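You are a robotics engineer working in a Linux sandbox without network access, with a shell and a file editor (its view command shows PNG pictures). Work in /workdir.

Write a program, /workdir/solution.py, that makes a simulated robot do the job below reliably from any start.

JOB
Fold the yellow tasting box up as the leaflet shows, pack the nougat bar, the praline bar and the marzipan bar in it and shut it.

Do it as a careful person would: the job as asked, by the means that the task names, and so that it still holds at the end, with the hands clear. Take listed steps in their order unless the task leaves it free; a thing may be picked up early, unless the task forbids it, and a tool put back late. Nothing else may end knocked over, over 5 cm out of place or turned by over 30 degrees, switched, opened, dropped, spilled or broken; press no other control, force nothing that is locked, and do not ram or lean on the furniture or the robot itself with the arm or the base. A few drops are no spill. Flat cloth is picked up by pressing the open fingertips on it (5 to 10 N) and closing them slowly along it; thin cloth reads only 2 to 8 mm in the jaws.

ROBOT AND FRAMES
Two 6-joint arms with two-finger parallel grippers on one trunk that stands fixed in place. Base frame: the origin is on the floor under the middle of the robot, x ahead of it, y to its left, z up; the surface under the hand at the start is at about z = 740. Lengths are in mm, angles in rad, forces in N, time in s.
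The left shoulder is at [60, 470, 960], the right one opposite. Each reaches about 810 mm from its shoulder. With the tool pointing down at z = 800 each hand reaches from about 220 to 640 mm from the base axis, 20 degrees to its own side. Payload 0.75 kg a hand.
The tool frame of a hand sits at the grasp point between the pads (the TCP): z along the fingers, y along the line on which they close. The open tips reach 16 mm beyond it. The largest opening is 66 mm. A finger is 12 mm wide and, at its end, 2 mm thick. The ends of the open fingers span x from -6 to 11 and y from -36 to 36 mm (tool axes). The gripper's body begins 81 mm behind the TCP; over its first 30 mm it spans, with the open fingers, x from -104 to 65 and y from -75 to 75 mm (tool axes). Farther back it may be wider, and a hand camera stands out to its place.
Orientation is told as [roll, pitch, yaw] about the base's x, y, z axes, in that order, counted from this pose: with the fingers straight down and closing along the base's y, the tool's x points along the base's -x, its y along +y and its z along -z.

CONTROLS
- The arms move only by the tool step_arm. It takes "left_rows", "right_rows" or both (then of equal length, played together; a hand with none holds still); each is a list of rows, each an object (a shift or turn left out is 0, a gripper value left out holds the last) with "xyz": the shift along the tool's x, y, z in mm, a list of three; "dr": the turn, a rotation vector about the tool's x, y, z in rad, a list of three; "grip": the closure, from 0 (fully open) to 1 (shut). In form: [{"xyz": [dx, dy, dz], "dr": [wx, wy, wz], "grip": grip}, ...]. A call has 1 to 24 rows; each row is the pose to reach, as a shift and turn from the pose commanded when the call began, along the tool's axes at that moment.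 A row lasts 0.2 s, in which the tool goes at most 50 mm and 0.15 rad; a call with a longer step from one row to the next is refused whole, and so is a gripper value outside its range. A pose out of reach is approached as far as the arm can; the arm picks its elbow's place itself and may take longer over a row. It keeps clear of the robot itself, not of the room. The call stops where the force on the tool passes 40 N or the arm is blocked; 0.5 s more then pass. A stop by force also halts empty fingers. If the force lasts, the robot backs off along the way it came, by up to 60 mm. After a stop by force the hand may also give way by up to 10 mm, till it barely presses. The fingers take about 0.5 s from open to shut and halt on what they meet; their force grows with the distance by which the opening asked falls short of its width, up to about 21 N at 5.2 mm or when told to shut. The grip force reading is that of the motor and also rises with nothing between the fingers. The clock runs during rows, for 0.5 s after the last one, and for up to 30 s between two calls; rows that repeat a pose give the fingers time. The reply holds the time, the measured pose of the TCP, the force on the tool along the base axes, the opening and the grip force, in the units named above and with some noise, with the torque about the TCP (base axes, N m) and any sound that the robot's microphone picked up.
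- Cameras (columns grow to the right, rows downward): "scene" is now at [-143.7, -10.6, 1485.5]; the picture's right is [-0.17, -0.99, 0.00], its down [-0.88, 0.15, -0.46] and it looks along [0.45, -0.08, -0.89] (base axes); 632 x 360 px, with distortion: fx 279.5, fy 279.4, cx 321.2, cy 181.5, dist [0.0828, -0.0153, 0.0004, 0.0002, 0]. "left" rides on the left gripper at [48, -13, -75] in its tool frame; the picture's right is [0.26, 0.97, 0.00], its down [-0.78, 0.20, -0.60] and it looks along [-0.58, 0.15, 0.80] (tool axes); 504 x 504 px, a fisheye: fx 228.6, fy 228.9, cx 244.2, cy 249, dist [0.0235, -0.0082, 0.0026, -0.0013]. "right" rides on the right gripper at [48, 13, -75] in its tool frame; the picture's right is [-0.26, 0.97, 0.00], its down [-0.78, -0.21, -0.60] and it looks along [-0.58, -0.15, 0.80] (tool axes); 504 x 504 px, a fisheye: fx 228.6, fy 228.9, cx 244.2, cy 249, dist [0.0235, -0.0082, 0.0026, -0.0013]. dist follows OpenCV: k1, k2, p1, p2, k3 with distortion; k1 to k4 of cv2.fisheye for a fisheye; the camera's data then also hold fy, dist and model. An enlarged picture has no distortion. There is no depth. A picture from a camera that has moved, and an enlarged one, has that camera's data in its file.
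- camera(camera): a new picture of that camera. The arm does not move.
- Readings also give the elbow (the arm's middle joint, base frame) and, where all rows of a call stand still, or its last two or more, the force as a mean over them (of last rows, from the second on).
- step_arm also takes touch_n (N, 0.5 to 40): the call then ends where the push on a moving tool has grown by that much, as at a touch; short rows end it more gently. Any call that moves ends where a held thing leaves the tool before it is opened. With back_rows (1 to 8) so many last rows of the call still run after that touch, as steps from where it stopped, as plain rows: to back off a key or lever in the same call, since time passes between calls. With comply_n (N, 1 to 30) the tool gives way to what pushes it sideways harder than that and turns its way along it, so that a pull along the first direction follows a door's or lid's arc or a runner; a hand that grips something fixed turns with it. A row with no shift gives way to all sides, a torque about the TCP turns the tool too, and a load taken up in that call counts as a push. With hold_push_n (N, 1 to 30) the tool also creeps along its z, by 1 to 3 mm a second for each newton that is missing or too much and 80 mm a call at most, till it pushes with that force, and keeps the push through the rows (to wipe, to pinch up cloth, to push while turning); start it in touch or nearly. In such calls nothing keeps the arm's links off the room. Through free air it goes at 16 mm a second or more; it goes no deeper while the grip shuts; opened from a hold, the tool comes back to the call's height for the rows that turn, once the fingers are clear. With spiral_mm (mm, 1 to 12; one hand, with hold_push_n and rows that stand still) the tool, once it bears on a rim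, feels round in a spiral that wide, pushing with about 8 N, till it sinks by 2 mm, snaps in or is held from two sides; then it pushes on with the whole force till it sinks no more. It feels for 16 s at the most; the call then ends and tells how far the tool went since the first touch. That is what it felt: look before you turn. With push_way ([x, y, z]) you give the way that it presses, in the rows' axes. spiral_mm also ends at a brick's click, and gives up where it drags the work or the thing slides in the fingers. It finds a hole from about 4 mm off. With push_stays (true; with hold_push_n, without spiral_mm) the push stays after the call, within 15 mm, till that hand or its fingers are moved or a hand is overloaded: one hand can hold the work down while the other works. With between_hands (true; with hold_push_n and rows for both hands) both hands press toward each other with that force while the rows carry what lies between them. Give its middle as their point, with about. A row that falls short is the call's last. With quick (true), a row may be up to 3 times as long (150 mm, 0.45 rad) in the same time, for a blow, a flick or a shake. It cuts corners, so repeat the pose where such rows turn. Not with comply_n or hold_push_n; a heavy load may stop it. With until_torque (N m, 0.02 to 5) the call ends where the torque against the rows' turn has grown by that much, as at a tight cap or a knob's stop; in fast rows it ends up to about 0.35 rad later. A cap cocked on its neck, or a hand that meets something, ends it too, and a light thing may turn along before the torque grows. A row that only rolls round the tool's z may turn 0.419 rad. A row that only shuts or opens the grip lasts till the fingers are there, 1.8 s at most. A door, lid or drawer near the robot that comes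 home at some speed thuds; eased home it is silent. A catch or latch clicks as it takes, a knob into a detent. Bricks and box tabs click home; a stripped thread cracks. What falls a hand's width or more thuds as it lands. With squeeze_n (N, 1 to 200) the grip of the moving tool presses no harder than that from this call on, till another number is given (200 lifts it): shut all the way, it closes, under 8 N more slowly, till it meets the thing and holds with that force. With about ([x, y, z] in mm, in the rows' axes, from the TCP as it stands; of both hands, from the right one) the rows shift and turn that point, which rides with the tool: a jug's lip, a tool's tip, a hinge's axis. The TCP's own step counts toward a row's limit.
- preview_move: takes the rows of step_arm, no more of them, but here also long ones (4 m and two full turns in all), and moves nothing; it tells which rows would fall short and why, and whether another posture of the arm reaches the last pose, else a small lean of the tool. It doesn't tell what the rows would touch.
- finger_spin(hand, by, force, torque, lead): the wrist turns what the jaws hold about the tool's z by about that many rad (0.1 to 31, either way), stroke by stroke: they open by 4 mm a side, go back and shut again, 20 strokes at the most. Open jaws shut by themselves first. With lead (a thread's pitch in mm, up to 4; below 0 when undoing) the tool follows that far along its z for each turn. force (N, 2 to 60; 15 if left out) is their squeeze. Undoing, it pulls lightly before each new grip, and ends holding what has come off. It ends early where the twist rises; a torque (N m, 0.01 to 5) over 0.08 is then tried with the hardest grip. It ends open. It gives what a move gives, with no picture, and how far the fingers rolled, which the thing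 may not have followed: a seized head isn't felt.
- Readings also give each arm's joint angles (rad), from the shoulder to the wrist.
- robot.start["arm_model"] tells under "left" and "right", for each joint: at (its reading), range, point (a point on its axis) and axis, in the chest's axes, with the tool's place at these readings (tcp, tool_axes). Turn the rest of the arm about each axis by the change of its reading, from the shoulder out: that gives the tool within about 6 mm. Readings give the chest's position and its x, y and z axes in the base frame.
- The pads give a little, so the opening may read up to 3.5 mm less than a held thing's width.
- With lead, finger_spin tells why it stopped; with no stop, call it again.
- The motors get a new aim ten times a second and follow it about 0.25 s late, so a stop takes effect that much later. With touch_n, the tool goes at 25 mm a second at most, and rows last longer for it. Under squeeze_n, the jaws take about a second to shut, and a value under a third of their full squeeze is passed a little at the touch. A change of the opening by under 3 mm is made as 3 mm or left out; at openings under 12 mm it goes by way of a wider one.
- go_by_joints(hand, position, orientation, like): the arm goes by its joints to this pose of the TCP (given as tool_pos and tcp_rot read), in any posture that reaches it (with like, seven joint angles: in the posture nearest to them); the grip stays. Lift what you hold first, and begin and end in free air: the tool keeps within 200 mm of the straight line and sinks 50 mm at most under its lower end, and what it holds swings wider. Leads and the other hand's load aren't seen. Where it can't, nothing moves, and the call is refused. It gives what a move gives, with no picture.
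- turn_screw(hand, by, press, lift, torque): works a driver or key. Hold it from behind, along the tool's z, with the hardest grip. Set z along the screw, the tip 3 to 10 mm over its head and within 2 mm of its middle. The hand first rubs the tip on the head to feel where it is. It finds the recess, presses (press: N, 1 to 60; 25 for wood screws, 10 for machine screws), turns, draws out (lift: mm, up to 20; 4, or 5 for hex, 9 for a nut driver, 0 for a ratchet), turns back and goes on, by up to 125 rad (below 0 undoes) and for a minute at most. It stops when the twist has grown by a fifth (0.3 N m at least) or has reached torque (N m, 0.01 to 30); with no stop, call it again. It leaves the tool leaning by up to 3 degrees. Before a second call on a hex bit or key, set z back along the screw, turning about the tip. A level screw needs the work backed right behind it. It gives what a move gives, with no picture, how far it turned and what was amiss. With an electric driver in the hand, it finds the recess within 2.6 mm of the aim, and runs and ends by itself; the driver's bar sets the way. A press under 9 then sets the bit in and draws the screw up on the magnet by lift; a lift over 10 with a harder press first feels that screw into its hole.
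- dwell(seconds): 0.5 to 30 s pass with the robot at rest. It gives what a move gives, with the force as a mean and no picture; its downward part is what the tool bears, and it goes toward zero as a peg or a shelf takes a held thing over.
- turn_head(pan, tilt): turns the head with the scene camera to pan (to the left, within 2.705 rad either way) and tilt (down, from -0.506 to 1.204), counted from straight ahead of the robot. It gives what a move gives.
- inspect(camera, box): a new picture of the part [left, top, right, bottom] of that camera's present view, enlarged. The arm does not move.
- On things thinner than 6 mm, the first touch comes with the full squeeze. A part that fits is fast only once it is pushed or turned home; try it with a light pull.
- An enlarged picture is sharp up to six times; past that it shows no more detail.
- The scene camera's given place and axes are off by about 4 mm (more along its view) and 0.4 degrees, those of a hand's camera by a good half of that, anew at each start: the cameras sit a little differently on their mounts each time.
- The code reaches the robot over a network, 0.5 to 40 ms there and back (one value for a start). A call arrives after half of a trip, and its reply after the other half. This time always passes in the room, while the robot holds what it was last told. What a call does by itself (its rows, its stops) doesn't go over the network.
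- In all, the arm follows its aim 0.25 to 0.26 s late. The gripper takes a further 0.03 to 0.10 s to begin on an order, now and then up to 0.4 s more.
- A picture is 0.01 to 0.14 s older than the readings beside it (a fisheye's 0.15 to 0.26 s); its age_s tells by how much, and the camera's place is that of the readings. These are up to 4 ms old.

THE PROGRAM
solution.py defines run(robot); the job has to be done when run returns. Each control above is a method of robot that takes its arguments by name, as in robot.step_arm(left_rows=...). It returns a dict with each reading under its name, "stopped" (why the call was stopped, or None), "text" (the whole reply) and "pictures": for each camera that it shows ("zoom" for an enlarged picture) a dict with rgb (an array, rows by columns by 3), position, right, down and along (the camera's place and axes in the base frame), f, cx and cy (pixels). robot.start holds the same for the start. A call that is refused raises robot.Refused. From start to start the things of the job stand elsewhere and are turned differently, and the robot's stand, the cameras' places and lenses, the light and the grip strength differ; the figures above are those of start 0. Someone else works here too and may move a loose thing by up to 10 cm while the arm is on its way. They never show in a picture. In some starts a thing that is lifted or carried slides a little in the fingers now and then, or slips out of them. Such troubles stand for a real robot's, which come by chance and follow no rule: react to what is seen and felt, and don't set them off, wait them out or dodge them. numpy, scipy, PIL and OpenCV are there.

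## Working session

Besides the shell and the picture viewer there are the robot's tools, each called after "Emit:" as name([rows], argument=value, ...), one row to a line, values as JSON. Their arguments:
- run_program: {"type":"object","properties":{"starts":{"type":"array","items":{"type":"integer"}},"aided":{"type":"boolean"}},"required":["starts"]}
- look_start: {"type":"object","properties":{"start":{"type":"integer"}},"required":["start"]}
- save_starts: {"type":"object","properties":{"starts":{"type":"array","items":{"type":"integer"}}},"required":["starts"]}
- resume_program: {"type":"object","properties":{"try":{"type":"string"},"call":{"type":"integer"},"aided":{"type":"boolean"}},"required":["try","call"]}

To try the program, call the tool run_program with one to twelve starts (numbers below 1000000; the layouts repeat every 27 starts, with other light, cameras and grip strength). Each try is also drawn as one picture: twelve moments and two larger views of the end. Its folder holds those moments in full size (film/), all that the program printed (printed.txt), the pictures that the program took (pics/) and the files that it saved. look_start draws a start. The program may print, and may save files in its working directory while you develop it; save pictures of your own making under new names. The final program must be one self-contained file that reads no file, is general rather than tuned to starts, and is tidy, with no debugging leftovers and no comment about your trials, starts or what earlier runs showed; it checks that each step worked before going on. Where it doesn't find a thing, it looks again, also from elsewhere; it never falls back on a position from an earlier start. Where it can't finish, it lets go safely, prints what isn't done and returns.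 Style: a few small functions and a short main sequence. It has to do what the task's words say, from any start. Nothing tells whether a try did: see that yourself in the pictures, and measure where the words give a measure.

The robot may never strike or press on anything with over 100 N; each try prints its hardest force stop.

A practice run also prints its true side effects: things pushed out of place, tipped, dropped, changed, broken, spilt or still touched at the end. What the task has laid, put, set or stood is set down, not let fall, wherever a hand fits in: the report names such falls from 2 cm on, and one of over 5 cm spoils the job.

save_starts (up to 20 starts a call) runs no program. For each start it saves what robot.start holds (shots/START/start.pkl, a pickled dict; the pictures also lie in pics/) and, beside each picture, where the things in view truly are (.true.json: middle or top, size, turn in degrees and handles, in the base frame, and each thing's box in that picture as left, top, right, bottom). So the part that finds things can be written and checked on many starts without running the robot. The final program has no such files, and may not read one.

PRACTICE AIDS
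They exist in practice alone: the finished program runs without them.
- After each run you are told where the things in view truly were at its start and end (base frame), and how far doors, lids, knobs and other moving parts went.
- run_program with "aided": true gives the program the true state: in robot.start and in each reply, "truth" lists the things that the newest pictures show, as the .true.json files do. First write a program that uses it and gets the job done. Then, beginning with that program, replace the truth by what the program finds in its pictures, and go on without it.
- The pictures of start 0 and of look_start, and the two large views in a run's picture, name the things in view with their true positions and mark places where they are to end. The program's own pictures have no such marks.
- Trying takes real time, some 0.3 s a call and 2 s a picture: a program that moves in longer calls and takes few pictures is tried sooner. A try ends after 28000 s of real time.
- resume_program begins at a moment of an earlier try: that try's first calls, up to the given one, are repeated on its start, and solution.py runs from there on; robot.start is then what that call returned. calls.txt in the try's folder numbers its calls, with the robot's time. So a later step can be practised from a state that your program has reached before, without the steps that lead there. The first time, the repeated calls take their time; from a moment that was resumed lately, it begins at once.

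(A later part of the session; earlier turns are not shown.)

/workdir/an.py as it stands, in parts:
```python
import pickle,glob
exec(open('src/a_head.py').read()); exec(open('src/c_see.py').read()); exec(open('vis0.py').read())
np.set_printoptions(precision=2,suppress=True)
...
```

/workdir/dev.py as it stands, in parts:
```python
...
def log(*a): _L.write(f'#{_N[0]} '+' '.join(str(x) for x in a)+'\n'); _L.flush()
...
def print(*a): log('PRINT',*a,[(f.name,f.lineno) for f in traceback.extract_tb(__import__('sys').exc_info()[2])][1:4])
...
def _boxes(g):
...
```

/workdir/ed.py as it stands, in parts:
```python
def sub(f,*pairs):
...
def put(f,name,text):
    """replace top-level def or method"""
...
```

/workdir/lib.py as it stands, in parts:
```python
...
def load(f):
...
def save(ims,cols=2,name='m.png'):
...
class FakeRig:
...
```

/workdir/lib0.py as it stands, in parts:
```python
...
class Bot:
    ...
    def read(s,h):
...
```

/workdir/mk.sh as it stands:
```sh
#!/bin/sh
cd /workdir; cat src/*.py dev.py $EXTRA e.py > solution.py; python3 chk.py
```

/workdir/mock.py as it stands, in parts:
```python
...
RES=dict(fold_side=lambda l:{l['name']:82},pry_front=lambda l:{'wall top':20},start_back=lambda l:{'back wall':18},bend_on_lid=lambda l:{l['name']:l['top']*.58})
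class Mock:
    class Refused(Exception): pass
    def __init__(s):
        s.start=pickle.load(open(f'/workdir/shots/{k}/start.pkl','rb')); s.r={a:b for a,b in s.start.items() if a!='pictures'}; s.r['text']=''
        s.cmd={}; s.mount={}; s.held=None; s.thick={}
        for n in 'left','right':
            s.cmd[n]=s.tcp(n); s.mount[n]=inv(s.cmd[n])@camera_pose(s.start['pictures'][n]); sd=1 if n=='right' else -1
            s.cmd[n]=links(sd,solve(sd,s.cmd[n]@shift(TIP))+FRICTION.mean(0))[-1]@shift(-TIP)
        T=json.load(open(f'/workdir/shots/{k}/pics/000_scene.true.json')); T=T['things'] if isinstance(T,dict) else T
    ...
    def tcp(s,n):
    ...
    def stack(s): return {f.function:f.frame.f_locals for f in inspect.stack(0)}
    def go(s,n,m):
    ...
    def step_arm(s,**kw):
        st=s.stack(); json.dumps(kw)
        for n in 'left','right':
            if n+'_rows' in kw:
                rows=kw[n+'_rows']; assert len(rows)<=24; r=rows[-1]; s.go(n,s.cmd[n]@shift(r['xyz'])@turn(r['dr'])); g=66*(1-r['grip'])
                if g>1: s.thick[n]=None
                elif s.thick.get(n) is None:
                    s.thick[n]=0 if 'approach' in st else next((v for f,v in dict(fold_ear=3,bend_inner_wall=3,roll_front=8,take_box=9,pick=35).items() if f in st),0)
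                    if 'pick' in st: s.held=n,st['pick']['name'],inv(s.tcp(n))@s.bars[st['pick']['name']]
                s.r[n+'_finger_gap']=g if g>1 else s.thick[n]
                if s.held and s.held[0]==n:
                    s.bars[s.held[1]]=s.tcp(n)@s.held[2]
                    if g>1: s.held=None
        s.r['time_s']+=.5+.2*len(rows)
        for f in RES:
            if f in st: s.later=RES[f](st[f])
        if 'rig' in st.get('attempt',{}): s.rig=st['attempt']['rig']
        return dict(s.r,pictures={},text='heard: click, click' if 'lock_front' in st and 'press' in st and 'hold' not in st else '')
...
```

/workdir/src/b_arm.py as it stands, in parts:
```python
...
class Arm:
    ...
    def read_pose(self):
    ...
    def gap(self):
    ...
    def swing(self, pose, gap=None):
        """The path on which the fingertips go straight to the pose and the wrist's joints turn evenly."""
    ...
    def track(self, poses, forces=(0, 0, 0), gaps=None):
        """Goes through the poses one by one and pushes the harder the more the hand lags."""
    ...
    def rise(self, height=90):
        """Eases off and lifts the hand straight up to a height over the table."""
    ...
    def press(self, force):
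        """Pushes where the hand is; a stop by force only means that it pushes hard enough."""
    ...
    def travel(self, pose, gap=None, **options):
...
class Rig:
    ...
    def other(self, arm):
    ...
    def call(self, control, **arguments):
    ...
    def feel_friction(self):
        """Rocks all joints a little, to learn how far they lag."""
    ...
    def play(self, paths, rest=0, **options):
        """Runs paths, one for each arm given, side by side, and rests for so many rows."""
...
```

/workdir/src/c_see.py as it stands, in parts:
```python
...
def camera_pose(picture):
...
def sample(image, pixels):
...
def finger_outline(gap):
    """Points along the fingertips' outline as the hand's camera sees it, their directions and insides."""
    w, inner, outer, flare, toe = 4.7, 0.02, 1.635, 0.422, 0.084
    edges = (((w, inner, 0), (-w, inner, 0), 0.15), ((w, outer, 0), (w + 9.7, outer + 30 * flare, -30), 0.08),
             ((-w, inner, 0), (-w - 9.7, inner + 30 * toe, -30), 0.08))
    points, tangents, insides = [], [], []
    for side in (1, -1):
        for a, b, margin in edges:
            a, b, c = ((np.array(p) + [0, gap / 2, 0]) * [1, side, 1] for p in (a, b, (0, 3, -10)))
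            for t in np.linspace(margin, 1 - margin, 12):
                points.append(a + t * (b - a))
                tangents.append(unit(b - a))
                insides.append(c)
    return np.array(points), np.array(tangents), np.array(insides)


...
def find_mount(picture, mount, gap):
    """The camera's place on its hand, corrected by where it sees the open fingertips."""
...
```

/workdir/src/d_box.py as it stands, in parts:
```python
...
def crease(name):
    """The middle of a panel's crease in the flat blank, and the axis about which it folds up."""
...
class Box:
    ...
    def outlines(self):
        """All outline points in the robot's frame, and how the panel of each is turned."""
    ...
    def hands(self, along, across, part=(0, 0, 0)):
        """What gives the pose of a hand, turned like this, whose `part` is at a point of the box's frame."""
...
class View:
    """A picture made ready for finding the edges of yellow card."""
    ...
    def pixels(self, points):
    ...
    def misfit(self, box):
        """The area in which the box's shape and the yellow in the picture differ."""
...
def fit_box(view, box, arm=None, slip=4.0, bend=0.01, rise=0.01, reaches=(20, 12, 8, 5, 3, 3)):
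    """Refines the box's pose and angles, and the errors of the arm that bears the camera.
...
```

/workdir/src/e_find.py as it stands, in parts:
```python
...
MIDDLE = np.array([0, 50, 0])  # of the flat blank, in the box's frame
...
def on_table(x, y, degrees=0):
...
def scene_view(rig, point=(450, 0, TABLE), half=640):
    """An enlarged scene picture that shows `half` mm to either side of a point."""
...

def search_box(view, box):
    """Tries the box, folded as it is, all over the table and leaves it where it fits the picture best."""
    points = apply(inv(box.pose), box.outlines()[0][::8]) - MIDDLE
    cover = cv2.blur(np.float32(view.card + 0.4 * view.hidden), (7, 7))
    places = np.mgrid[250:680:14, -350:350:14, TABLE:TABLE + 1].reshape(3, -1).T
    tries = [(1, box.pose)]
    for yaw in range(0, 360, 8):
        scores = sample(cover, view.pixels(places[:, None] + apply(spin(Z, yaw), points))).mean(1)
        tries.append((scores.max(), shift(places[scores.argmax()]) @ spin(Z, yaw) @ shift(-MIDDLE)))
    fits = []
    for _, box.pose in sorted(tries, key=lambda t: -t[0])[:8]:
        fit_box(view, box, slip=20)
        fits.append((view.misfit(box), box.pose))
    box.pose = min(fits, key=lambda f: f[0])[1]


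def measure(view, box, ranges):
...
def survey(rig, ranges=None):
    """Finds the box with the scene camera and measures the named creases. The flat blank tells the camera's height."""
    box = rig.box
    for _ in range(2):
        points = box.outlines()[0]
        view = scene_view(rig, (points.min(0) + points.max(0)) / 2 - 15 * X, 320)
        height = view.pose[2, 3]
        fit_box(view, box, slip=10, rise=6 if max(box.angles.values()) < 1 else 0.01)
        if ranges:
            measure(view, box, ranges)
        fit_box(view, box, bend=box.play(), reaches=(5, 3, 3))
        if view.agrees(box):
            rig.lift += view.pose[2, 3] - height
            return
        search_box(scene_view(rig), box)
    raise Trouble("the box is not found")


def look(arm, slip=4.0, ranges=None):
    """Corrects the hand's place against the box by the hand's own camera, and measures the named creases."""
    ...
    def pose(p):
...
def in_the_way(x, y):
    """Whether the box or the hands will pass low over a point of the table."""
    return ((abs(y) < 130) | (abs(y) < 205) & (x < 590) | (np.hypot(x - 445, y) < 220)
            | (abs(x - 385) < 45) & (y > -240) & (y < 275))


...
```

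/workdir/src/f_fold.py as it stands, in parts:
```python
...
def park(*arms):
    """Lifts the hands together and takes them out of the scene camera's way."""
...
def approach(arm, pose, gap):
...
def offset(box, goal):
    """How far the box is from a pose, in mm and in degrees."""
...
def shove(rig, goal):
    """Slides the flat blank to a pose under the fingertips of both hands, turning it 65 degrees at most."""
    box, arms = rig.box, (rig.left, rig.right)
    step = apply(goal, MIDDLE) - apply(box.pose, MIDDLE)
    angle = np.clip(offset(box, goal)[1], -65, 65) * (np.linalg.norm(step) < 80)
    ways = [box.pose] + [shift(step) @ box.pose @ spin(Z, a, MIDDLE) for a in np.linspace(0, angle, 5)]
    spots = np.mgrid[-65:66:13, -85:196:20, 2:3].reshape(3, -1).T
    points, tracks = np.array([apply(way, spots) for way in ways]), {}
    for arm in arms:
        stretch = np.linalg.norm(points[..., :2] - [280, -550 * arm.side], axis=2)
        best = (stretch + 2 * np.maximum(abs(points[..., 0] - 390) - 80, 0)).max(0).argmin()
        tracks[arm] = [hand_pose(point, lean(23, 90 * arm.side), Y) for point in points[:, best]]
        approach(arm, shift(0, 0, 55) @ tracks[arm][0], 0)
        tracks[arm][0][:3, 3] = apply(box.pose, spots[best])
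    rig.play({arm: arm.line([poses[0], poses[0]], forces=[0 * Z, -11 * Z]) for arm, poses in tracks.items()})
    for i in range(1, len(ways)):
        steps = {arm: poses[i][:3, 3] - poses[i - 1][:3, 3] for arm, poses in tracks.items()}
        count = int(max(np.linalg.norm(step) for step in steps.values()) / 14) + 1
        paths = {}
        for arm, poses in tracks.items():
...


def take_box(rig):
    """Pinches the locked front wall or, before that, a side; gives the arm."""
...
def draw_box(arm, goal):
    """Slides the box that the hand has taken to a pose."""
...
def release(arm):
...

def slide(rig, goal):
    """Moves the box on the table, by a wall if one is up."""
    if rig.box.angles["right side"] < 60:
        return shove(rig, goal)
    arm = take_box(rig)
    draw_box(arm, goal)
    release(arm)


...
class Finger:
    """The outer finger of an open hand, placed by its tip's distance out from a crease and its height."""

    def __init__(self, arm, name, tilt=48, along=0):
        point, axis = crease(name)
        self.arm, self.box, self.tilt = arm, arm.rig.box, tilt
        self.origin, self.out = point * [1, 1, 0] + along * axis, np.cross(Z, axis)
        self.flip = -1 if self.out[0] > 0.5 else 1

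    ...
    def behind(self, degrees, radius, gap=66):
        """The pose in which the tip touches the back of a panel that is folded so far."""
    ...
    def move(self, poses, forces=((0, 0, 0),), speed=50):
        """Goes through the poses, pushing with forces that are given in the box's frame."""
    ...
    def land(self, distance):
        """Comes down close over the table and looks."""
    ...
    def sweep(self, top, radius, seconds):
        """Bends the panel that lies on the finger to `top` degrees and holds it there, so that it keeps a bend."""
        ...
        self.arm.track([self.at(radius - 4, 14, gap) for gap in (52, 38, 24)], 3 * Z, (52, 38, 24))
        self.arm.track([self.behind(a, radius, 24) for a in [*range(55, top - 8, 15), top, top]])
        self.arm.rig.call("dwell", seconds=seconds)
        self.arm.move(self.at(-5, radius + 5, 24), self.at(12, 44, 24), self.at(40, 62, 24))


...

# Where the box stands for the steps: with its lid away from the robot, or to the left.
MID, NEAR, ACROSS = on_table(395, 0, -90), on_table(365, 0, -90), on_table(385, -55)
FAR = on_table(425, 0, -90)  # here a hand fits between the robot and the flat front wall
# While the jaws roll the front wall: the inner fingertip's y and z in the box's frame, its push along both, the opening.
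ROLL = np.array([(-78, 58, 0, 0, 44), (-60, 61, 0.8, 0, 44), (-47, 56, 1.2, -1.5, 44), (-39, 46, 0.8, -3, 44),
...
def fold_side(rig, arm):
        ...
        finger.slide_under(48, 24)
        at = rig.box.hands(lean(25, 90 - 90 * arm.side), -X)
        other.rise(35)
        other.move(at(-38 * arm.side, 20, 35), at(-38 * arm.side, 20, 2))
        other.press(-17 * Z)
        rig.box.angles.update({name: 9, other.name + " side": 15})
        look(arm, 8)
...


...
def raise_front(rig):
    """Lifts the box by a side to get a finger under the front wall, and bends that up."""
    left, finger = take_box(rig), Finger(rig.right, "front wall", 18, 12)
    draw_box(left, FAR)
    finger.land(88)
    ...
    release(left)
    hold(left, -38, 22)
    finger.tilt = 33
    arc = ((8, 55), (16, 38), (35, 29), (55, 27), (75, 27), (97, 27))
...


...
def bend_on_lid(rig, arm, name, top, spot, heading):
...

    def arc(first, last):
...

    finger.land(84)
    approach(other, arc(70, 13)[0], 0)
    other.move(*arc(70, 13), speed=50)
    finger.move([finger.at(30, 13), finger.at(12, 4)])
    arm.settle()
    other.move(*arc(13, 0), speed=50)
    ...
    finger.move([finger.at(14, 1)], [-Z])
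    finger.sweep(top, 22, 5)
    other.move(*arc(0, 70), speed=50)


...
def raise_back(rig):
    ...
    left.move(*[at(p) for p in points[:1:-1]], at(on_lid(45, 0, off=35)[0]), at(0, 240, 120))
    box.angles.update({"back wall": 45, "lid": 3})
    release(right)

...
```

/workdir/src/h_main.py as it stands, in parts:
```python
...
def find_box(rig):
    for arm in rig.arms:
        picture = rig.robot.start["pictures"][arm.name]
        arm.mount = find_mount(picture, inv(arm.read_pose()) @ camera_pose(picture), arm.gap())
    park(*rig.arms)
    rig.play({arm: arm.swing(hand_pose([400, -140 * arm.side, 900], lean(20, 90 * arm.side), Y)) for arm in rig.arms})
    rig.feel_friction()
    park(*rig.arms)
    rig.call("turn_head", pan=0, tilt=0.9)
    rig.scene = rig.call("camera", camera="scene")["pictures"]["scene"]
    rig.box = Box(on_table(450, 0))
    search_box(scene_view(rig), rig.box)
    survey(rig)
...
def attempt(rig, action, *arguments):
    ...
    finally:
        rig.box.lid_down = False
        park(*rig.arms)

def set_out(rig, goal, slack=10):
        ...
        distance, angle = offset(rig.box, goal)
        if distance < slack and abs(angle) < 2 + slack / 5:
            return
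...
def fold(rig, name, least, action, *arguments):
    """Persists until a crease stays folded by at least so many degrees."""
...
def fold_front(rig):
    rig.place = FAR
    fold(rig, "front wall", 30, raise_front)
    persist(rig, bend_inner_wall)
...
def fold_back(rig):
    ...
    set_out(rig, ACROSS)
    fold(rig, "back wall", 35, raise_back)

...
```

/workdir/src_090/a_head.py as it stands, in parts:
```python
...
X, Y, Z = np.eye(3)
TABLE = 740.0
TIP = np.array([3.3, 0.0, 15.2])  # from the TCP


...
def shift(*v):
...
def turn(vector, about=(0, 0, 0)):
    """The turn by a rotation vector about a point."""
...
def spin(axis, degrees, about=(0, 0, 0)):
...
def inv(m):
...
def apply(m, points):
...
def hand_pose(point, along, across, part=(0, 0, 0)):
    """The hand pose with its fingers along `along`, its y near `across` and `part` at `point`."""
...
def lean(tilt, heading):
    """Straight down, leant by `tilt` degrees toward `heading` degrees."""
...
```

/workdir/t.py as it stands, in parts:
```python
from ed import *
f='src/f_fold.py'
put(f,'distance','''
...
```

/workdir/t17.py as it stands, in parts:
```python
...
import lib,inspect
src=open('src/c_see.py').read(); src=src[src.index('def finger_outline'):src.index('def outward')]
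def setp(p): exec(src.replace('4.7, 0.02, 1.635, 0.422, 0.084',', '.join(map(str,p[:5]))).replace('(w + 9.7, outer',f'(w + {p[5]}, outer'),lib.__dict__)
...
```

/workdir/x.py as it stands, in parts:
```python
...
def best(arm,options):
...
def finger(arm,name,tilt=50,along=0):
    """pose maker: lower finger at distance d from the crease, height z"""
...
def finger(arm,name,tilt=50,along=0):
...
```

View /workdir/m.png

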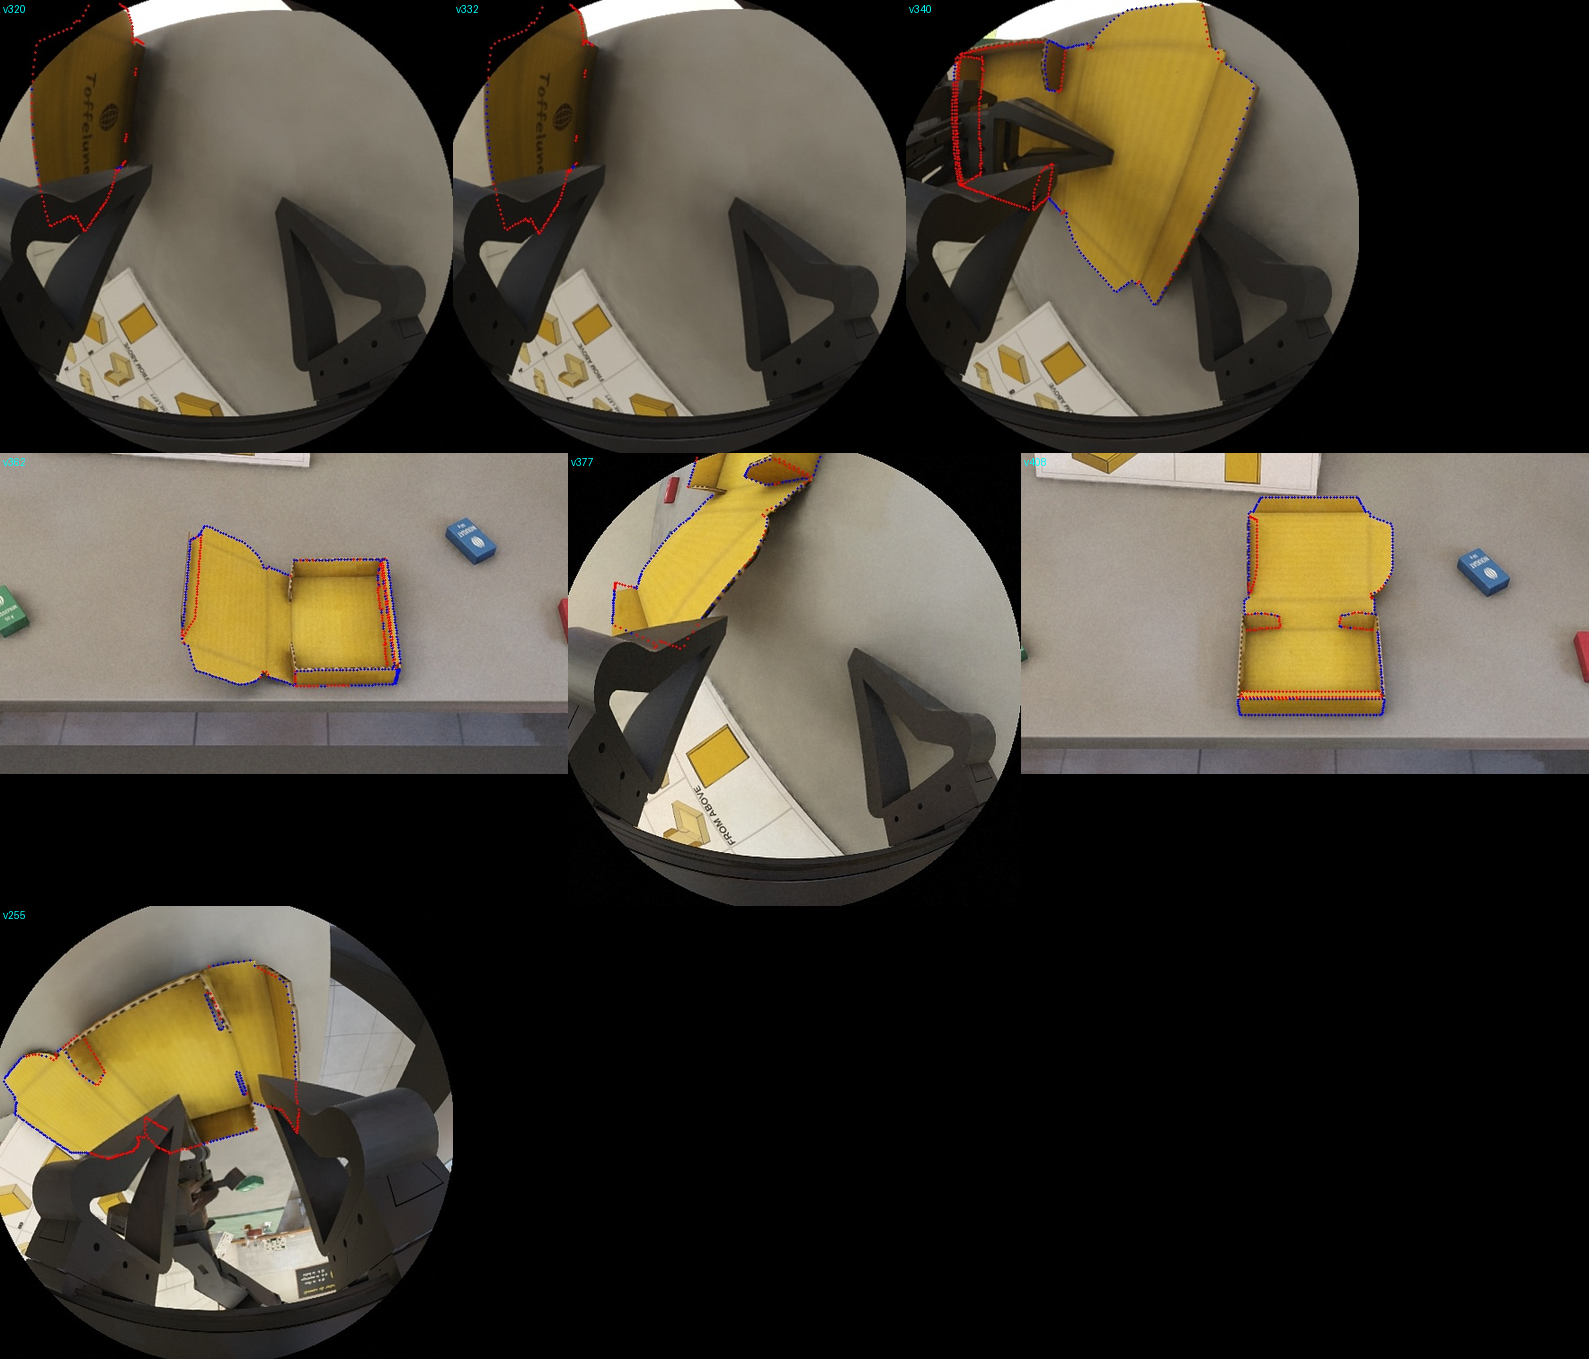

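```bash
cd /workdir && python3 - <<'E'
from ed import *
sub('src/c_see.py','''    w, inner, outer, flare, toe = 4.7, 0.02, 1.635, 0.422, 0.084
    edges = (((w, inner, 0), (-w, inner, 0), 0.15), ((w, outer, 0), (w + 9.7, outer + 30 * flare, -30), 0.08),
             ((-w, inner, 0), (-w - 9.7, inner + 30 * toe, -30), 0.08))
''','''    edges = (((4.7, 0, 0), (-4.7, 0, 0), 0.15), ((4.7, 2.2, 0), (11.1, 14.9, -30), 0.08),
             ((-4.7, 0, 0), (-14.4, 2.55, -30), 0.08))
''')
put('src/e_find.py','search_box','''
def search_box(view, box):
    """Tries the box, folded as it is, all over the table and leaves it where it fits the picture best."""
    cover = cv2.blur(np.float32(view.card + 0.4 * view.hidden), (7, 7))
    places = np.mgrid[250:680:14, -350:350:14, TABLE:TABLE + 1].reshape(3, -1).T
    last, fits = box.pose, []
    for box.lid_down in {False, box.angles["back wall"] > 20}:
        points, tries = apply(inv(box.pose), box.outlines()[0][::8]) - MIDDLE, [(1, last)]
        for yaw in range(0, 360, 8):
            scores = sample(cover, view.pixels(places[:, None] + apply(spin(Z, yaw), points))).mean(1)
            tries.append((scores.max(), shift(places[scores.argmax()]) @ spin(Z, yaw) @ shift(-MIDDLE)))
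        for _, box.pose in sorted(tries, key=lambda t: -t[0])[:8]:
            fit_box(view, box, slip=20)
            fits.append((view.misfit(box), box.pose, box.lid_down))
    _, box.pose, box.lid_down = min(fits, key=lambda f: f[0])
''')
sub('src/e_find.py','''    box = rig.box
    for _ in range(2):
        points = box.outlines()[0]
''','''    box, pose, angles = rig.box, rig.box.pose, dict(rig.box.angles)
    for _ in range(2):
        points = box.outlines()[0]
''','''        search_box(scene_view(rig), box)
    raise''','''        box.pose, box.angles = pose, dict(angles)
        search_box(scene_view(rig), box)
    raise''')
sub('src/f_fold.py','''for arm, poses in tracks.items()})
    for i in''','''for arm, poses in tracks.items()})
    for arm in arms:
        arm.mount[:3, 3] *= 1 + 0.006 * np.clip(arm.pose()[2, 3] - ON_CARD, -8, 8)
    for i in''','''    """Slides the flat blank to a pose under the fingertips of both hands, turning it 65 degrees at most."""
''','''    """Slides the flat blank to a pose under the fingertips of both hands, turning it 65 degrees at most.

    The height at which they touch it corrects each camera's distance from its fingertips.
    """
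''')
sub('src/a_head.py','''TABLE = 740.0
''','''TABLE = 740.0
ON_CARD = TABLE + 4.8  # the height of a leaning hand whose fingertips press on the flat blank
''')
put('src/f_fold.py','hold','''
def hold(arm, x, y, tilt=30, force=17, propped=False):
    """Presses the box onto the table with the shut fingertips; while it is propped up, a look would mislead."""
    at = arm.rig.box.hands(lean(tilt, 90 + 90 * arm.side), -X)
    arm.travel(at(x, y, 65), 0, rest=1)
    if not propped:
        look(arm)
    arm.move(at(x, y, 12), at(x, y, 2))
    arm.press(-force * Z)
''')
sub('src/f_fold.py','''        at = rig.box.hands(lean(25, 90 - 90 * arm.side), -X)
        other.rise(35)
        other.move(at(-38 * arm.side, 20, 35), at(-38 * arm.side, 20, 2))
        other.press(-17 * Z)
''','''        other.rise(35)
        hold(other, -38 * arm.side, 20, 25, propped=True)
''','''    hold(left, -38, 22)
    finger.tilt''','''    hold(left, -38, 22, propped=True)
    finger.tilt''','''    finger.land(84)
    approach(other, arc(70, 13)[0], 0)
    other.move(*arc(70, 13), speed=50)
    finger.move([finger.at(30, 13), finger.at(12, 4)])
''','''    arm.travel(finger.at(84, 55), 66)
    approach(other, arc(70, 13)[0], 0)
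    other.move(*arc(70, 13), speed=50)
    finger.move([finger.at(80, 13), finger.at(30, 13), finger.at(12, 5)])
''','''    finger.sweep(top, 22, 5)
    other.move(*arc(0, 70), speed=50)
''','''    finger.sweep(top, 22, 5)
''','''box.angles.update({"back wall": 45, "lid": 3})''','''box.angles.update({"back wall": 39, "lid": 2})''',
'''def slide(rig, goal):
    """Moves the box on the table, by a wall if one is up."""
    if rig.box.angles["right side"] < 60:
        return shove(rig, goal)
    arm = take_box(rig)
    draw_box(arm, goal)
    release(arm)
''','''def rock_back(rig):
    """Rocks the box from its lid back onto its base, by the inside of the front wall."""
    def at(angle):
        return hand_pose(apply(rig.box.pose @ spin(X, angle, crease("back wall")[0]), 162 * Y), lean(25, 90), Y)

    approach(rig.right, shift(40 * Z) @ at(90), 0)
    rig.right.move(*map(at, range(100, 156, 11)), speed=40, rest=3)
    rig.box.lid_down = False


def slide(rig, goal):
    """Takes a step toward a pose: the box is put on its base, or moved flat, or moved by a wall."""
    if rig.box.lid_down:
        rock_back(rig)
    elif rig.box.angles["right side"] < 60:
        shove(rig, goal)
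    else:
        arm = take_box(rig)
        draw_box(arm, goal)
        release(arm)
''')
sub('src/f_fold.py','''        self.arm.track([self.behind(a, radius, 24) for a in [*range(55, top - 8, 15), top, top]])
''','''        self.arm.track([self.behind(a, radius, 24) for a in [*range(55, top - 8, 15), top, top]])
''')
sub('src/h_main.py','''    for arm in rig.arms:
        picture = rig.robot.start["pictures"][arm.name]
        arm.mount = find_mount(picture, inv(arm.read_pose()) @ camera_pose(picture), arm.gap())
    park(*rig.arms)
    rig.play({arm: arm.swing(hand_pose([400, -140 * arm.side, 900], lean(20, 90 * arm.side), Y)) for arm in rig.arms})
    rig.feel_friction()
''','''    park(*rig.arms)
    rig.play({arm: arm.swing(hand_pose([420, -130 * arm.side, 860], lean(20, 90 * arm.side), Y)) for arm in rig.arms})
    rig.feel_friction()
    for arm in rig.arms:
        picture = rig.call("camera", camera=arm.name)["pictures"][arm.name]
        arm.mount = find_mount(picture, inv(arm.read_pose()) @ camera_pose(picture), 66)
''','''        rig.box.lid_down = False
        park''','''        park''','''        if distance < slack and abs(angle) < 2 + slack / 5:''','''        if distance < slack and abs(angle) < 2 + slack / 5 and not rig.box.lid_down:''',
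'''fold(rig, "back wall", 35, raise_back)''','''fold(rig, "back wall", 28, raise_back)''')
E
grep -n "lid_down" src/*.py mock.py; python3 mont.py 2 1 runs/091_start10/v241.jpg runs/091_start8/v274.jpg runs/091_start4/v243.jpg runs/091_start9/v212.jpg
```

```text
src/d_box.py:70:        self.lid_down = False  # pressed on its lid, the box lifts its tray
src/d_box.py:75:        frames = {"base": self.pose @ spin(axis, -self.angles["back wall"] * self.lid_down, point)}
src/d_box.py:195:        turns[:, 1:-6] *= MOVES[m.panels] - box.lid_down * MOVES[NAMES.index("back wall")] * 1
src/e_find.py:35:    for box.lid_down in {False, box.angles["back wall"] > 20}:
src/e_find.py:42:            fits.append((view.misfit(box), box.pose, box.lid_down))
src/e_find.py:43:    _, box.pose, box.lid_down = min(fits, key=lambda f: f[0])
src/f_fold.py:98:    rig.box.lid_down = False
src/f_fold.py:103:    if rig.box.lid_down:
src/f_fold.py:366:    box.lid_down, box.angles[name] = True, max(box.angles[name], 24)
src/h_main.py:49:        if distance < slack and abs(angle) < 2 + slack / 5 and not rig.box.lid_down:
```

View /workdir/m.png

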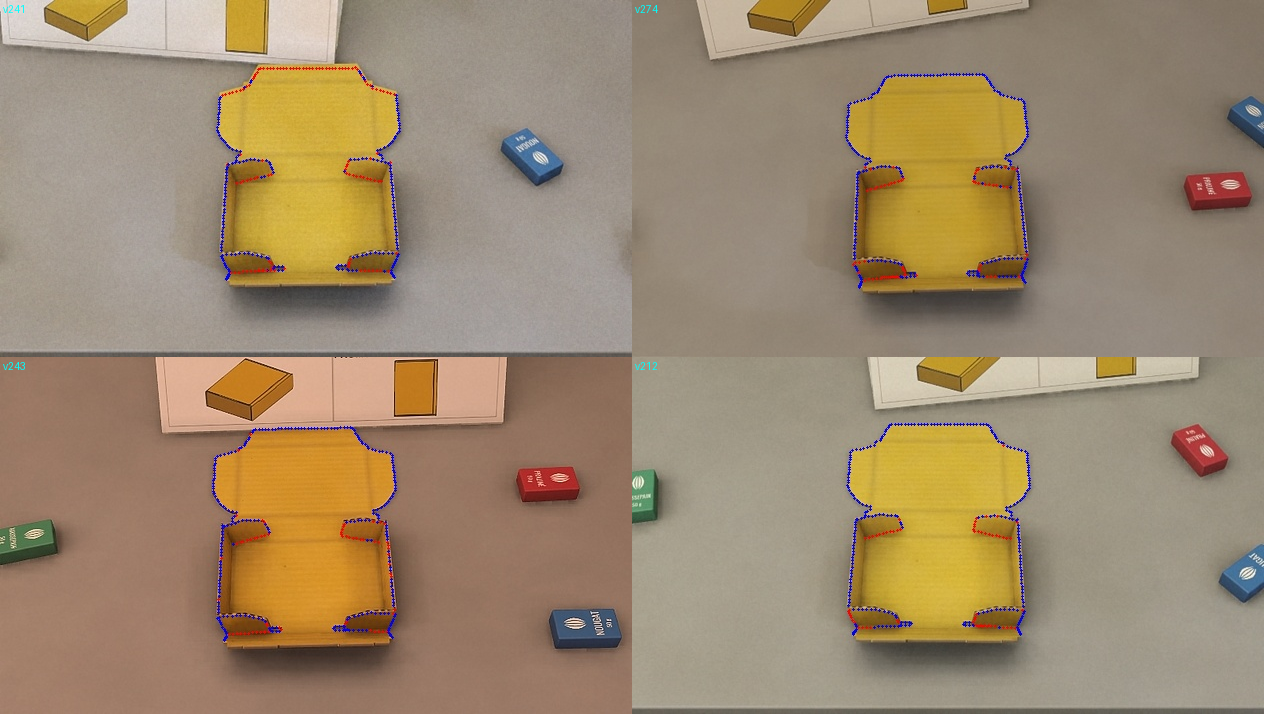

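```bash
cd /workdir && cat > t13.py <<'E'
from lib import *
ims=[]
for run,n in ('091_start4',216),('091_start4',243),('091_start4',309),('091_start10',214),('091_start10',241),('091_start10',313):
    P=picture(run,n); r=FakeRig(run,n); v=View(P,shift(r.lift*Z)@camera_pose(P))
    x,y,z=np.mgrid[760:560:-1,250:-250:-1,TABLE:TABLE+1][...,0]
    im=sample(P['rgb'],v.pixels(np.stack([x,y,z],-1))); im[(x%50==0)|(y%100==0)]//=2; im[(y==0)|(x==650)]=(255,0,0)
    ims.append(im)
for k in range(14):
    P=pickle.load(open(f'shots/{k}/start.pkl','rb'))['pictures']['scene']; v=View(P,camera_pose(P))
    im=sample(P['rgb'],v.pixels(np.stack([x,y,z],-1))); im[(x%50==0)|(y%100==0)]//=2; im[(y==0)|(x==650)]=(255,0,0)
    ims.append(im)
save(ims,3)
E
python3 t13.py
```

```text
(no output)
```

View /workdir/m.png

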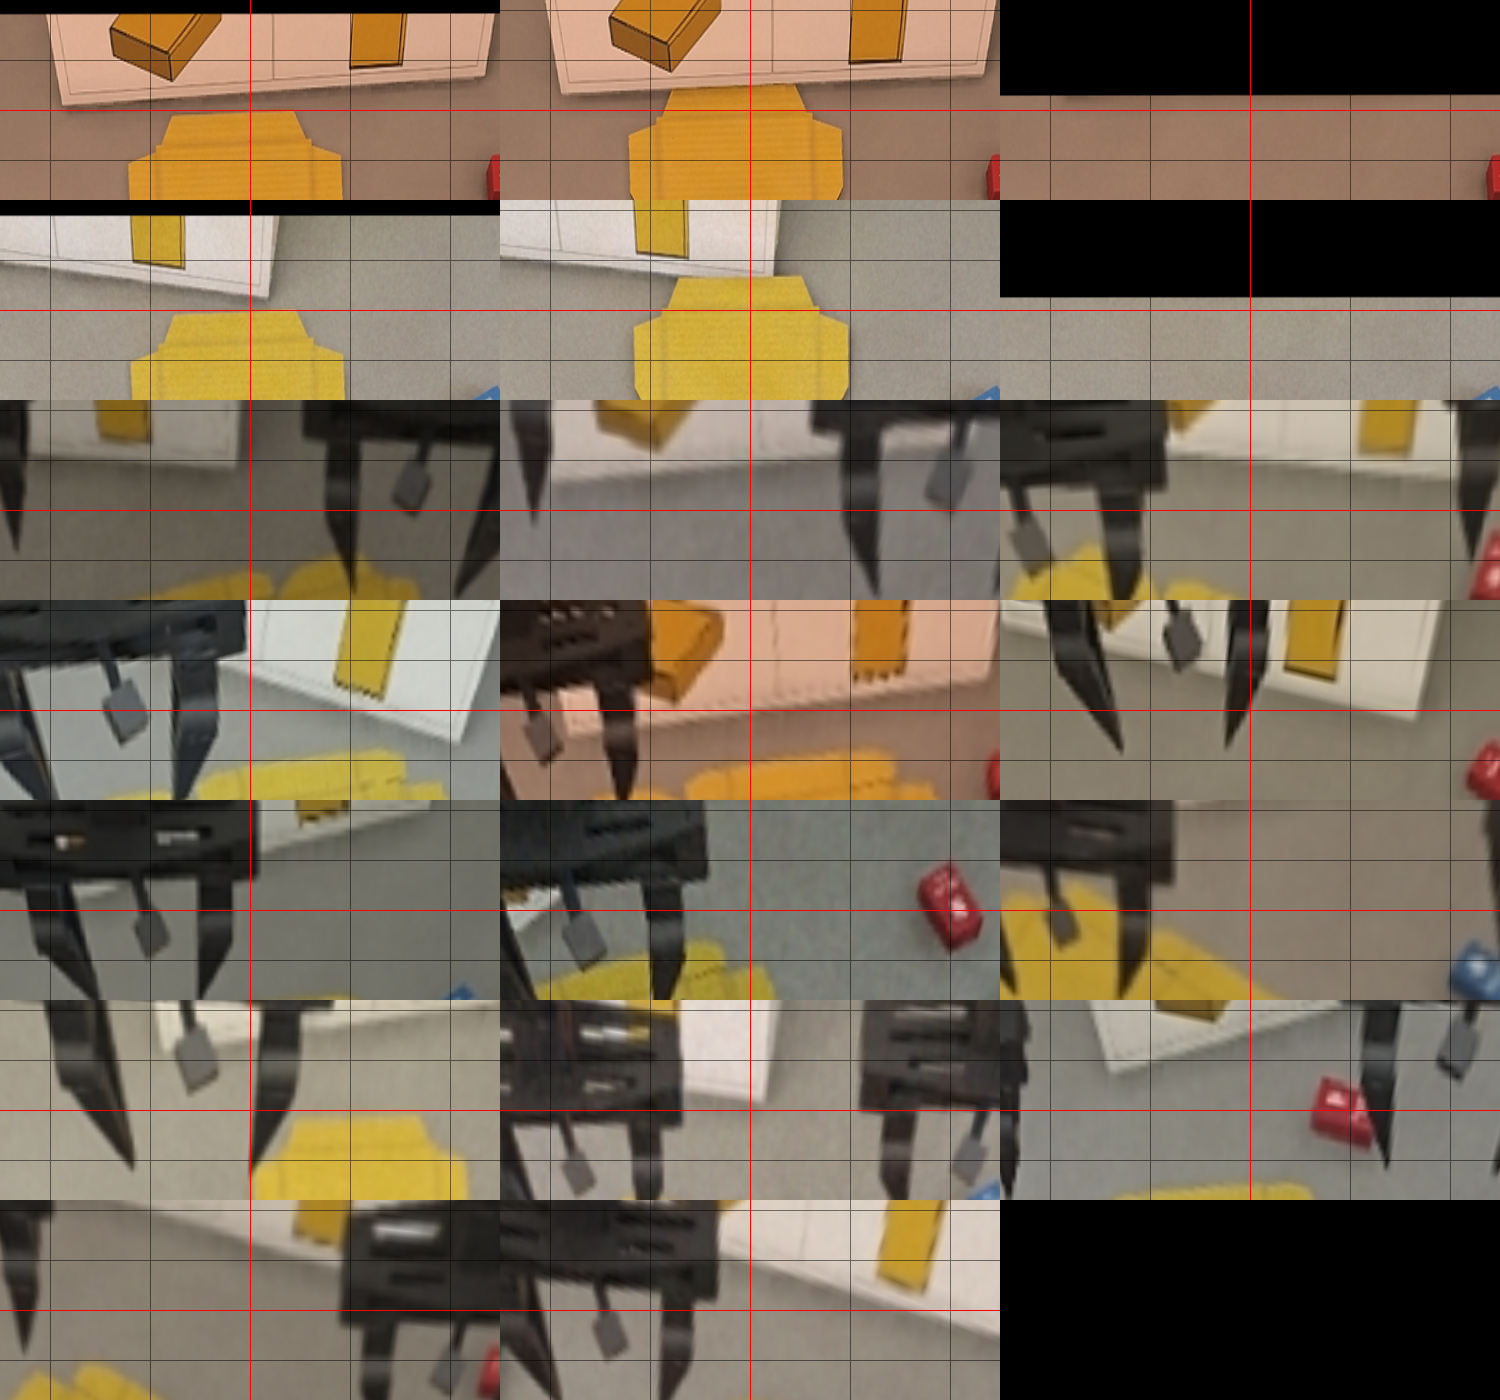

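```bash
cd /workdir && cat > t19.py <<'E'
import glob,re,sys,numpy as np
for d in sorted(glob.glob(f'runs/{sys.argv[1]}*')):
    o=[]
    for l in open(d+'/log.txt').read().split('after 4')[0].split('\n'):
        if 'MARK' in l: o.append('|')
        m=re.search(r'survey \S+ (\d+),(-?\d+),(-?\d+)',l)
        if m:
            x,y,a=map(int,m.groups()); r=np.radians(a); o.append(f'{x-50*np.sin(r):.0f},{y+50*np.cos(r):.0f},{a}')
    print(d[5:],*o)
E
python3 t19.py 09
```

```text
090_start0 464,3,-165 | 458,-5,-96 448,-2,-92 | 448,3,-93 451,4,-93 | 453,3,-93 455,3,-93 455,4,-95 454,3,-97 | 480,11,-96 482,14,-96 485,19,-93 483,27,-94 |
090_start1 369,35,157 | 447,4,157 462,-3,-97 452,0,-91 | 451,6,-92 450,3,-92 | 451,4,-92 452,4,-92 452,4,-94 452,4,-95 | 485,12,-92 486,16,-91 486,21,-91 491,27,-85 488,34,-86 |
090_start2 457,66,-26 | 455,-2,-84 449,-6,-89 | 453,-10,-89 454,-13,-89 | 450,-14,-86 449,-13,-88 450,-12,-87 452,-13,-87 | 487,-9,-86 493,-3,-84 499,1,-82 502,3,-80 503,5,-80 506,5,-78 510,8,-76 513,10,-75 |
090_start3 474,-13,8 | 457,5,-84 452,2,-89 | 451,5,-91 451,4,-91 | 451,3,-90 452,2,-90 451,2,-92 451,1,-92 | 482,8,-91 484,13,-90 484,17,-90 486,20,-88 486,27,-87 |
090_start5 334,-52,24 | 445,-6,25 456,3,-86 452,2,-88 | 451,7,-89 453,3,-90 | 453,3,-88 454,3,-88 454,3,-89 455,3,-89 | 480,9,-88 481,11,-88 484,15,-87 485,18,-85 484,24,-85 |
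090_start6 429,16,10 | 445,-2,-88 | 450,-2,-88 451,-3,-88 | 446,-4,-85 444,-4,-85 446,-2,-85 447,-3,-85 | 481,4,-83 484,8,-81 486,9,-81 490,11,-79 500,14,-76 504,12,-76 |
091_start0 464,3,-165 | 461,-5,-98 448,1,-91 | 447,10,-93 449,8,-93 | 450,9,-92 453,10,-92 452,10,-93 451,10,-94 | 481,5,-90 483,9,-87 482,18,-87 |
091_start10 425,-4,-10 | 459,6,-79 447,3,-89 | 449,7,-89 453,6,-89 | 452,5,-88 452,4,-87 452,5,-88 452,5,-88 | 478,5,-89 480,9,-86 476,18,-86 |
091_start4 472,-5,7 | 467,6,-79 452,5,-87 | 453,9,-88 455,7,-88 | 454,7,-87 454,7,-87 454,6,-88 455,6,-88 | 481,7,-89 482,11,-87 482,13,-87 |
091_start7 466,151,15 | 451,4,18 455,-3,-38 459,-0,-82 450,5,-89 | 450,6,-89 450,4,-90 449,4,-91 449,4,-91
091_start8 511,119,-33 | 458,10,-33 468,9,-78 456,10,-87 | 454,20,-89 455,18,-89 | 456,17,-89 455,16,-89 454,20,-90 452,21,-91 | 483,15,-88 484,21,-85 482,29,-86 |
091_start9 439,-118,-88 | 447,-18,-90 445,-3,-90 | 446,0,-90 448,-4,-91 | 446,-6,-88 446,-8,-88 445,-7,-89 445,-6,-89 | 479,3,-90 482,7,-86 479,12,-86 |
```

```bash
cd /workdir && python3 - <<'E'
from ed import *
sub('src/f_fold.py','''    angle = np.clip(offset(box, goal)[1], -65, 65) * (np.linalg.norm(step) < 80)
''','''    angle = np.clip(offset(box, goal)[1], -65, 65) * (np.linalg.norm(step) < 80)
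    step -= 0.2 * abs(angle) * X  # the pressing arms creep forward as they turn
''','''# Where the box stands for the steps: with its lid away from the robot, or to the left.
MID, NEAR, ACROSS = on_table(395, 0, -90), on_table(365, 0, -90), on_table(385, -55)
FAR = on_table(425, 0, -90)  # here a hand fits between the robot and the flat front wall
''','''# Where the box stands for the steps: with its lid away from the robot, or to the left.
AHEAD, ACROSS = on_table(370, 0, -90), on_table(385, -55)
ASKEW = on_table(380, -10, -55)  # here a hand fits between the robot and the flat front wall
''','''Finger(rig.right, "front wall", 18, 12)
    draw_box(left, FAR)''','''Finger(rig.right, "front wall", 18, -25)
    draw_box(left, ASKEW)''')
sub('src/h_main.py','''    rig.place = FAR
''','','NEAR','AHEAD','MID)','AHEAD)')
sub('src/e_find.py','''(abs(y) < 205) & (x < 590) | (np.hypot(x - 445, y) < 220)''','''(abs(y) < 205) & (x < 590) | (np.hypot(x - 420, y) < 225)''')
from lib import *
print(crease('front wall'))
E
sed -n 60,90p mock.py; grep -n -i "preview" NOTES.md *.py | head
```

```text
(array([  0. , -61.5,   1.5]), array([-1.,  0.,  0.]))
        for n,b in s.bars.items(): cv2.fillPoly(im,[cv2.convexHull(np.int32(project(P,apply(V@b,BAR))*16))],(150*np.exp(1.2*np.array(WRAPPERS[n]))).tolist(),cv2.LINE_8,4)
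        return dict(P,rgb=im)
    def camera(s,camera):
        P=s.scene
        if camera!='scene': m=s.tcp(camera)@(shift(TIP)@s.stack()['hand_view']['arm'].mount); P=dict(s.start['pictures'][camera],position=m[:3,3],right=m[:3,0],down=m[:3,1],along=m[:3,2])
        return dict(text='',pictures={camera:s.render(P)})
    def inspect(s,camera,box):
        z=632/(box[2]-box[0]); P={a:b for a,b in s.scene.items() if a not in('dist','fy','model')}
        return dict(text='',pictures={'zoom':s.render(dict(P,f=P['f']*z,cx=(P['cx']-box[0])*z,cy=(P['cy']-(box[1]+box[3])/2)*z+180))})
R=Mock()
if 'steps' in globals():
    def experiment(robot): VERB[0]=1; FAILS[0]=7; steps(Rig(robot),0,len(STEPS))
run(R)
if 'steps' in globals(): os.system("grep -E 'EXC|PRINT' log.txt | cut -c1-300 | head; grep MARK log.txt | tail -1")
x.py:47:def preview(arm,poses,gap=None):
x.py:49:    r=arm.rig.call('preview_move',**{arm.name+'_rows':[dict(xyz=m[:3,3].tolist(),dr=rotvec(m).tolist()) for m in ms]})
```

```bash
cd /workdir && python3 - <<'E'
from ed import *
sub('src/f_fold.py','on_table(380, -10, -55)','on_table(392, -10, -50)','"front wall", 18, -25)','"front wall", 18)',
'def __init__(self, arm, name, tilt=48, along=0):','def __init__(self, arm, name, tilt=48):','point * [1, 1, 0] + along * axis,','point * [1, 1, 0],')
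sub('mock.py',"m=s.tcp(camera)@(shift(TIP)@s.stack()['hand_view']['arm'].mount);","""
            if 'hand_view' not in s.stack():
                m=s.tcp(camera)@s.mount[camera]; return dict(text='',pictures={camera:dict(s.start['pictures'][camera],position=m[:3,3],right=m[:3,0],down=m[:3,1],along=m[:3,2])})
            m=s.tcp(camera)@(shift(TIP)@s.stack()['hand_view']['arm'].mount);""",
"r=rows[-1]; s.go(","POSES.extend((n,st['attempt']['action'].__name__ if 'attempt' in st else '',s.cmd[n]@shift(r['xyz'])@turn(r['dr'])@shift(TIP),r['grip']) for r in rows); r=rows[-1]; s.go(",
"class Mock:","POSES=[]\nclass Mock:","run(R)\n","run(R); pickle.dump(POSES,open('/workdir/poses.pkl','wb'))\n")
E
./mk.sh; python3 mock.py; sed -n 45,55p x.py; python3 - <<'E'
from lib import *
P=pickle.load(open('poses.pkl','rb'))
exec(open('dev.py').read().split('def _boxes')[1].split('def clearance')[0].join(['def _boxes','']))
def clear(m,g):
    A=_boxes(66*(1-g)); p=apply(m,(A[:,None,0]+_G*(A[:,None,1]-A[:,None,0])).reshape(-1,3)); return np.hypot(np.maximum(p[:,0]-180,0),np.maximum(p[:,2]-830,0)).min()
for t,x in (0,215),(20,252),(35,273),(50,287): print(t,clear(hand_pose([x,0,742],lean(t,0),-X,33.5*Y),0))
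best={}
for n,a,m,g in P:
    c=clear(m,g)
    if c<best.get((n,a),(999,))[0]: best[n,a]=(round(c),m[:3,3],m[:3,2],m[:3,0])
for k,v in best.items(): print(k,*v)
E
```

```text
#516 MARK after 8 shut t 754.4000000000011 real 28
def drag(arm,dx,dy):
    arm.move(shift(dx,dy,0)@arm.aim(),forces=[3*np.sign(dx),0,-12],speed=40); arm.move(arm.aim(),forces=[0,0,-18]); arm.rig.box.pose=shift(dx,dy,0)@arm.rig.box.pose
def preview(arm,poses,gap=None):
    ms=[shift(TIP)@inv(arm.command)@m@shift(-TIP) for m in poses]
    r=arm.rig.call('preview_move',**{arm.name+'_rows':[dict(xyz=m[:3,3].tolist(),dr=rotvec(m).tolist()) for m in ms]})
    return r['text']
def raise_front(arm,tilt=33,x=15):
    rig=arm.rig; F=[0,33.5*arm.side,0]; R=rig.box.pose[:3,:3]
    H=lambda y,z:rig.box.pose@hand_pose([x,y,z],lean(tilt,90),-Y*arm.side,F)
    arm.travel(H(-148,40),gap=66); arm.move(H(-146,12),rest=1); look(arm)
    arm.move(H(-140,2),H(-125,1),H(-102,1),forces=[[0,0,0],[0,0,-1],R@[0,1.5,-1]],part=F,speed=50); show(arm,rig.box.pose,'under',F); see(rig)
0 2.0
20 0.0
35 0.0
50 0.0
('left', '') 182 [398.  126.7 843.9] [-0.1 -0.3 -0.9] [-1.  -0.   0.1]
('right', '') 182 [ 398.  -126.7  843.9] [-0.1  0.3 -0.9] [-1.   0.   0.1]
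('left', 'put_aside') 88 [342.4 401.1 750.2] [ 0.  0. -1.] [-0.5  0.9 -0. ]
('right', 'put_aside') 192 [ 298.3 -401.9  988.6] [ 0.  0. -1.] [-1. -0. -0.]
('left', 'slide') 60 [303.8  78.  726.5] [-0.  -0.3 -0.9] [-1.  0.  0.]
('right', 'slide') 34 [278.2 -64.8 731.8] [-0.   0.4 -0.9] [-1. -0.  0.]
('left', 'fold_side') 117 [360.6 118.  724.2] [-0.  -0.3 -1. ] [-1.  0.  0.]
('right', 'fold_side') 119 [364.6 -71.1 750.2] [ 0.   0.3 -0.9] [-1.  0.  0.]
('right', 'fold_ear') 30 [278.3 -83.  759.1] [-0.2  0.3 -0.9] [ 1.   0.1 -0.2]
('left', 'fold_ear') 40 [276.1  82.2 757.2] [-0.2 -0.1 -1. ] [ 1.  -0.  -0.2]
('left', 'raise_front') 63 [317.9  37.6 763.4] [ 0.1 -0.1 -1. ] [-0.8 -0.6  0. ]
('right', 'raise_front') 0 [308.5 -79.8 762.5] [ 0.5  0.4 -0.8] [ 0.6 -0.8  0. ]
('left', 'bend_inner_wall') 135 [378.7  61.3 711. ] [-0.  -0.4 -0.9] [-1.   0.1  0. ]
('right', 'bend_inner_wall') 0 [271.4 -41.3 783.4] [ 0.4  0.3 -0.8] [-0.  -0.9 -0.4]
('left', 'lock_front') 52 [309.7 146.  824.5] [ 0.2 -0.9 -0.5] [-1.  -0.1 -0.3]
('right', 'lock_front') 19 [243.4 -46.2 797.3] [-0.   0.2 -1. ] [-0.  -1.  -0.2]
('right', 'raise_back') 117 [ 377.1 -107.4  746.5] [-0.2 -0.  -1. ] [ 1.   0.  -0.2]
('left', 'raise_back') 140 [385.5 111.1 807.6] [ 0.  -0.8 -0.6] [-1. -0.  0.]
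('left', 'bend_on_lid') 140 [384.8 154.4 762.7] [-0.  -0.7 -0.7] [-1.  0.  0.]
('right', 'bend_on_lid') 77 [377.3  85.9 702.8] [-0.   0.4 -0.9] [1.  0.1 0. ]
('right', 'put_in') 128 [372.6   0.1 752.2] [-0.  0. -1.] [-1. -0.  0.]
('left', 'put_in') 88 [342.2 400.5 750.5] [ 0.  0. -1.] [-0.5  0.9 -0. ]
('right', 'shut_lid') 67 [ 357.9 -107.2  751.2] [-0.1  0.8 -0.6] [ 1.   0.1 -0. ]
('left', 'shut_lid') 126 [369.7 -24.3 764. ] [-0.  -0.5 -0.9] [-1.  0.  0.]
```

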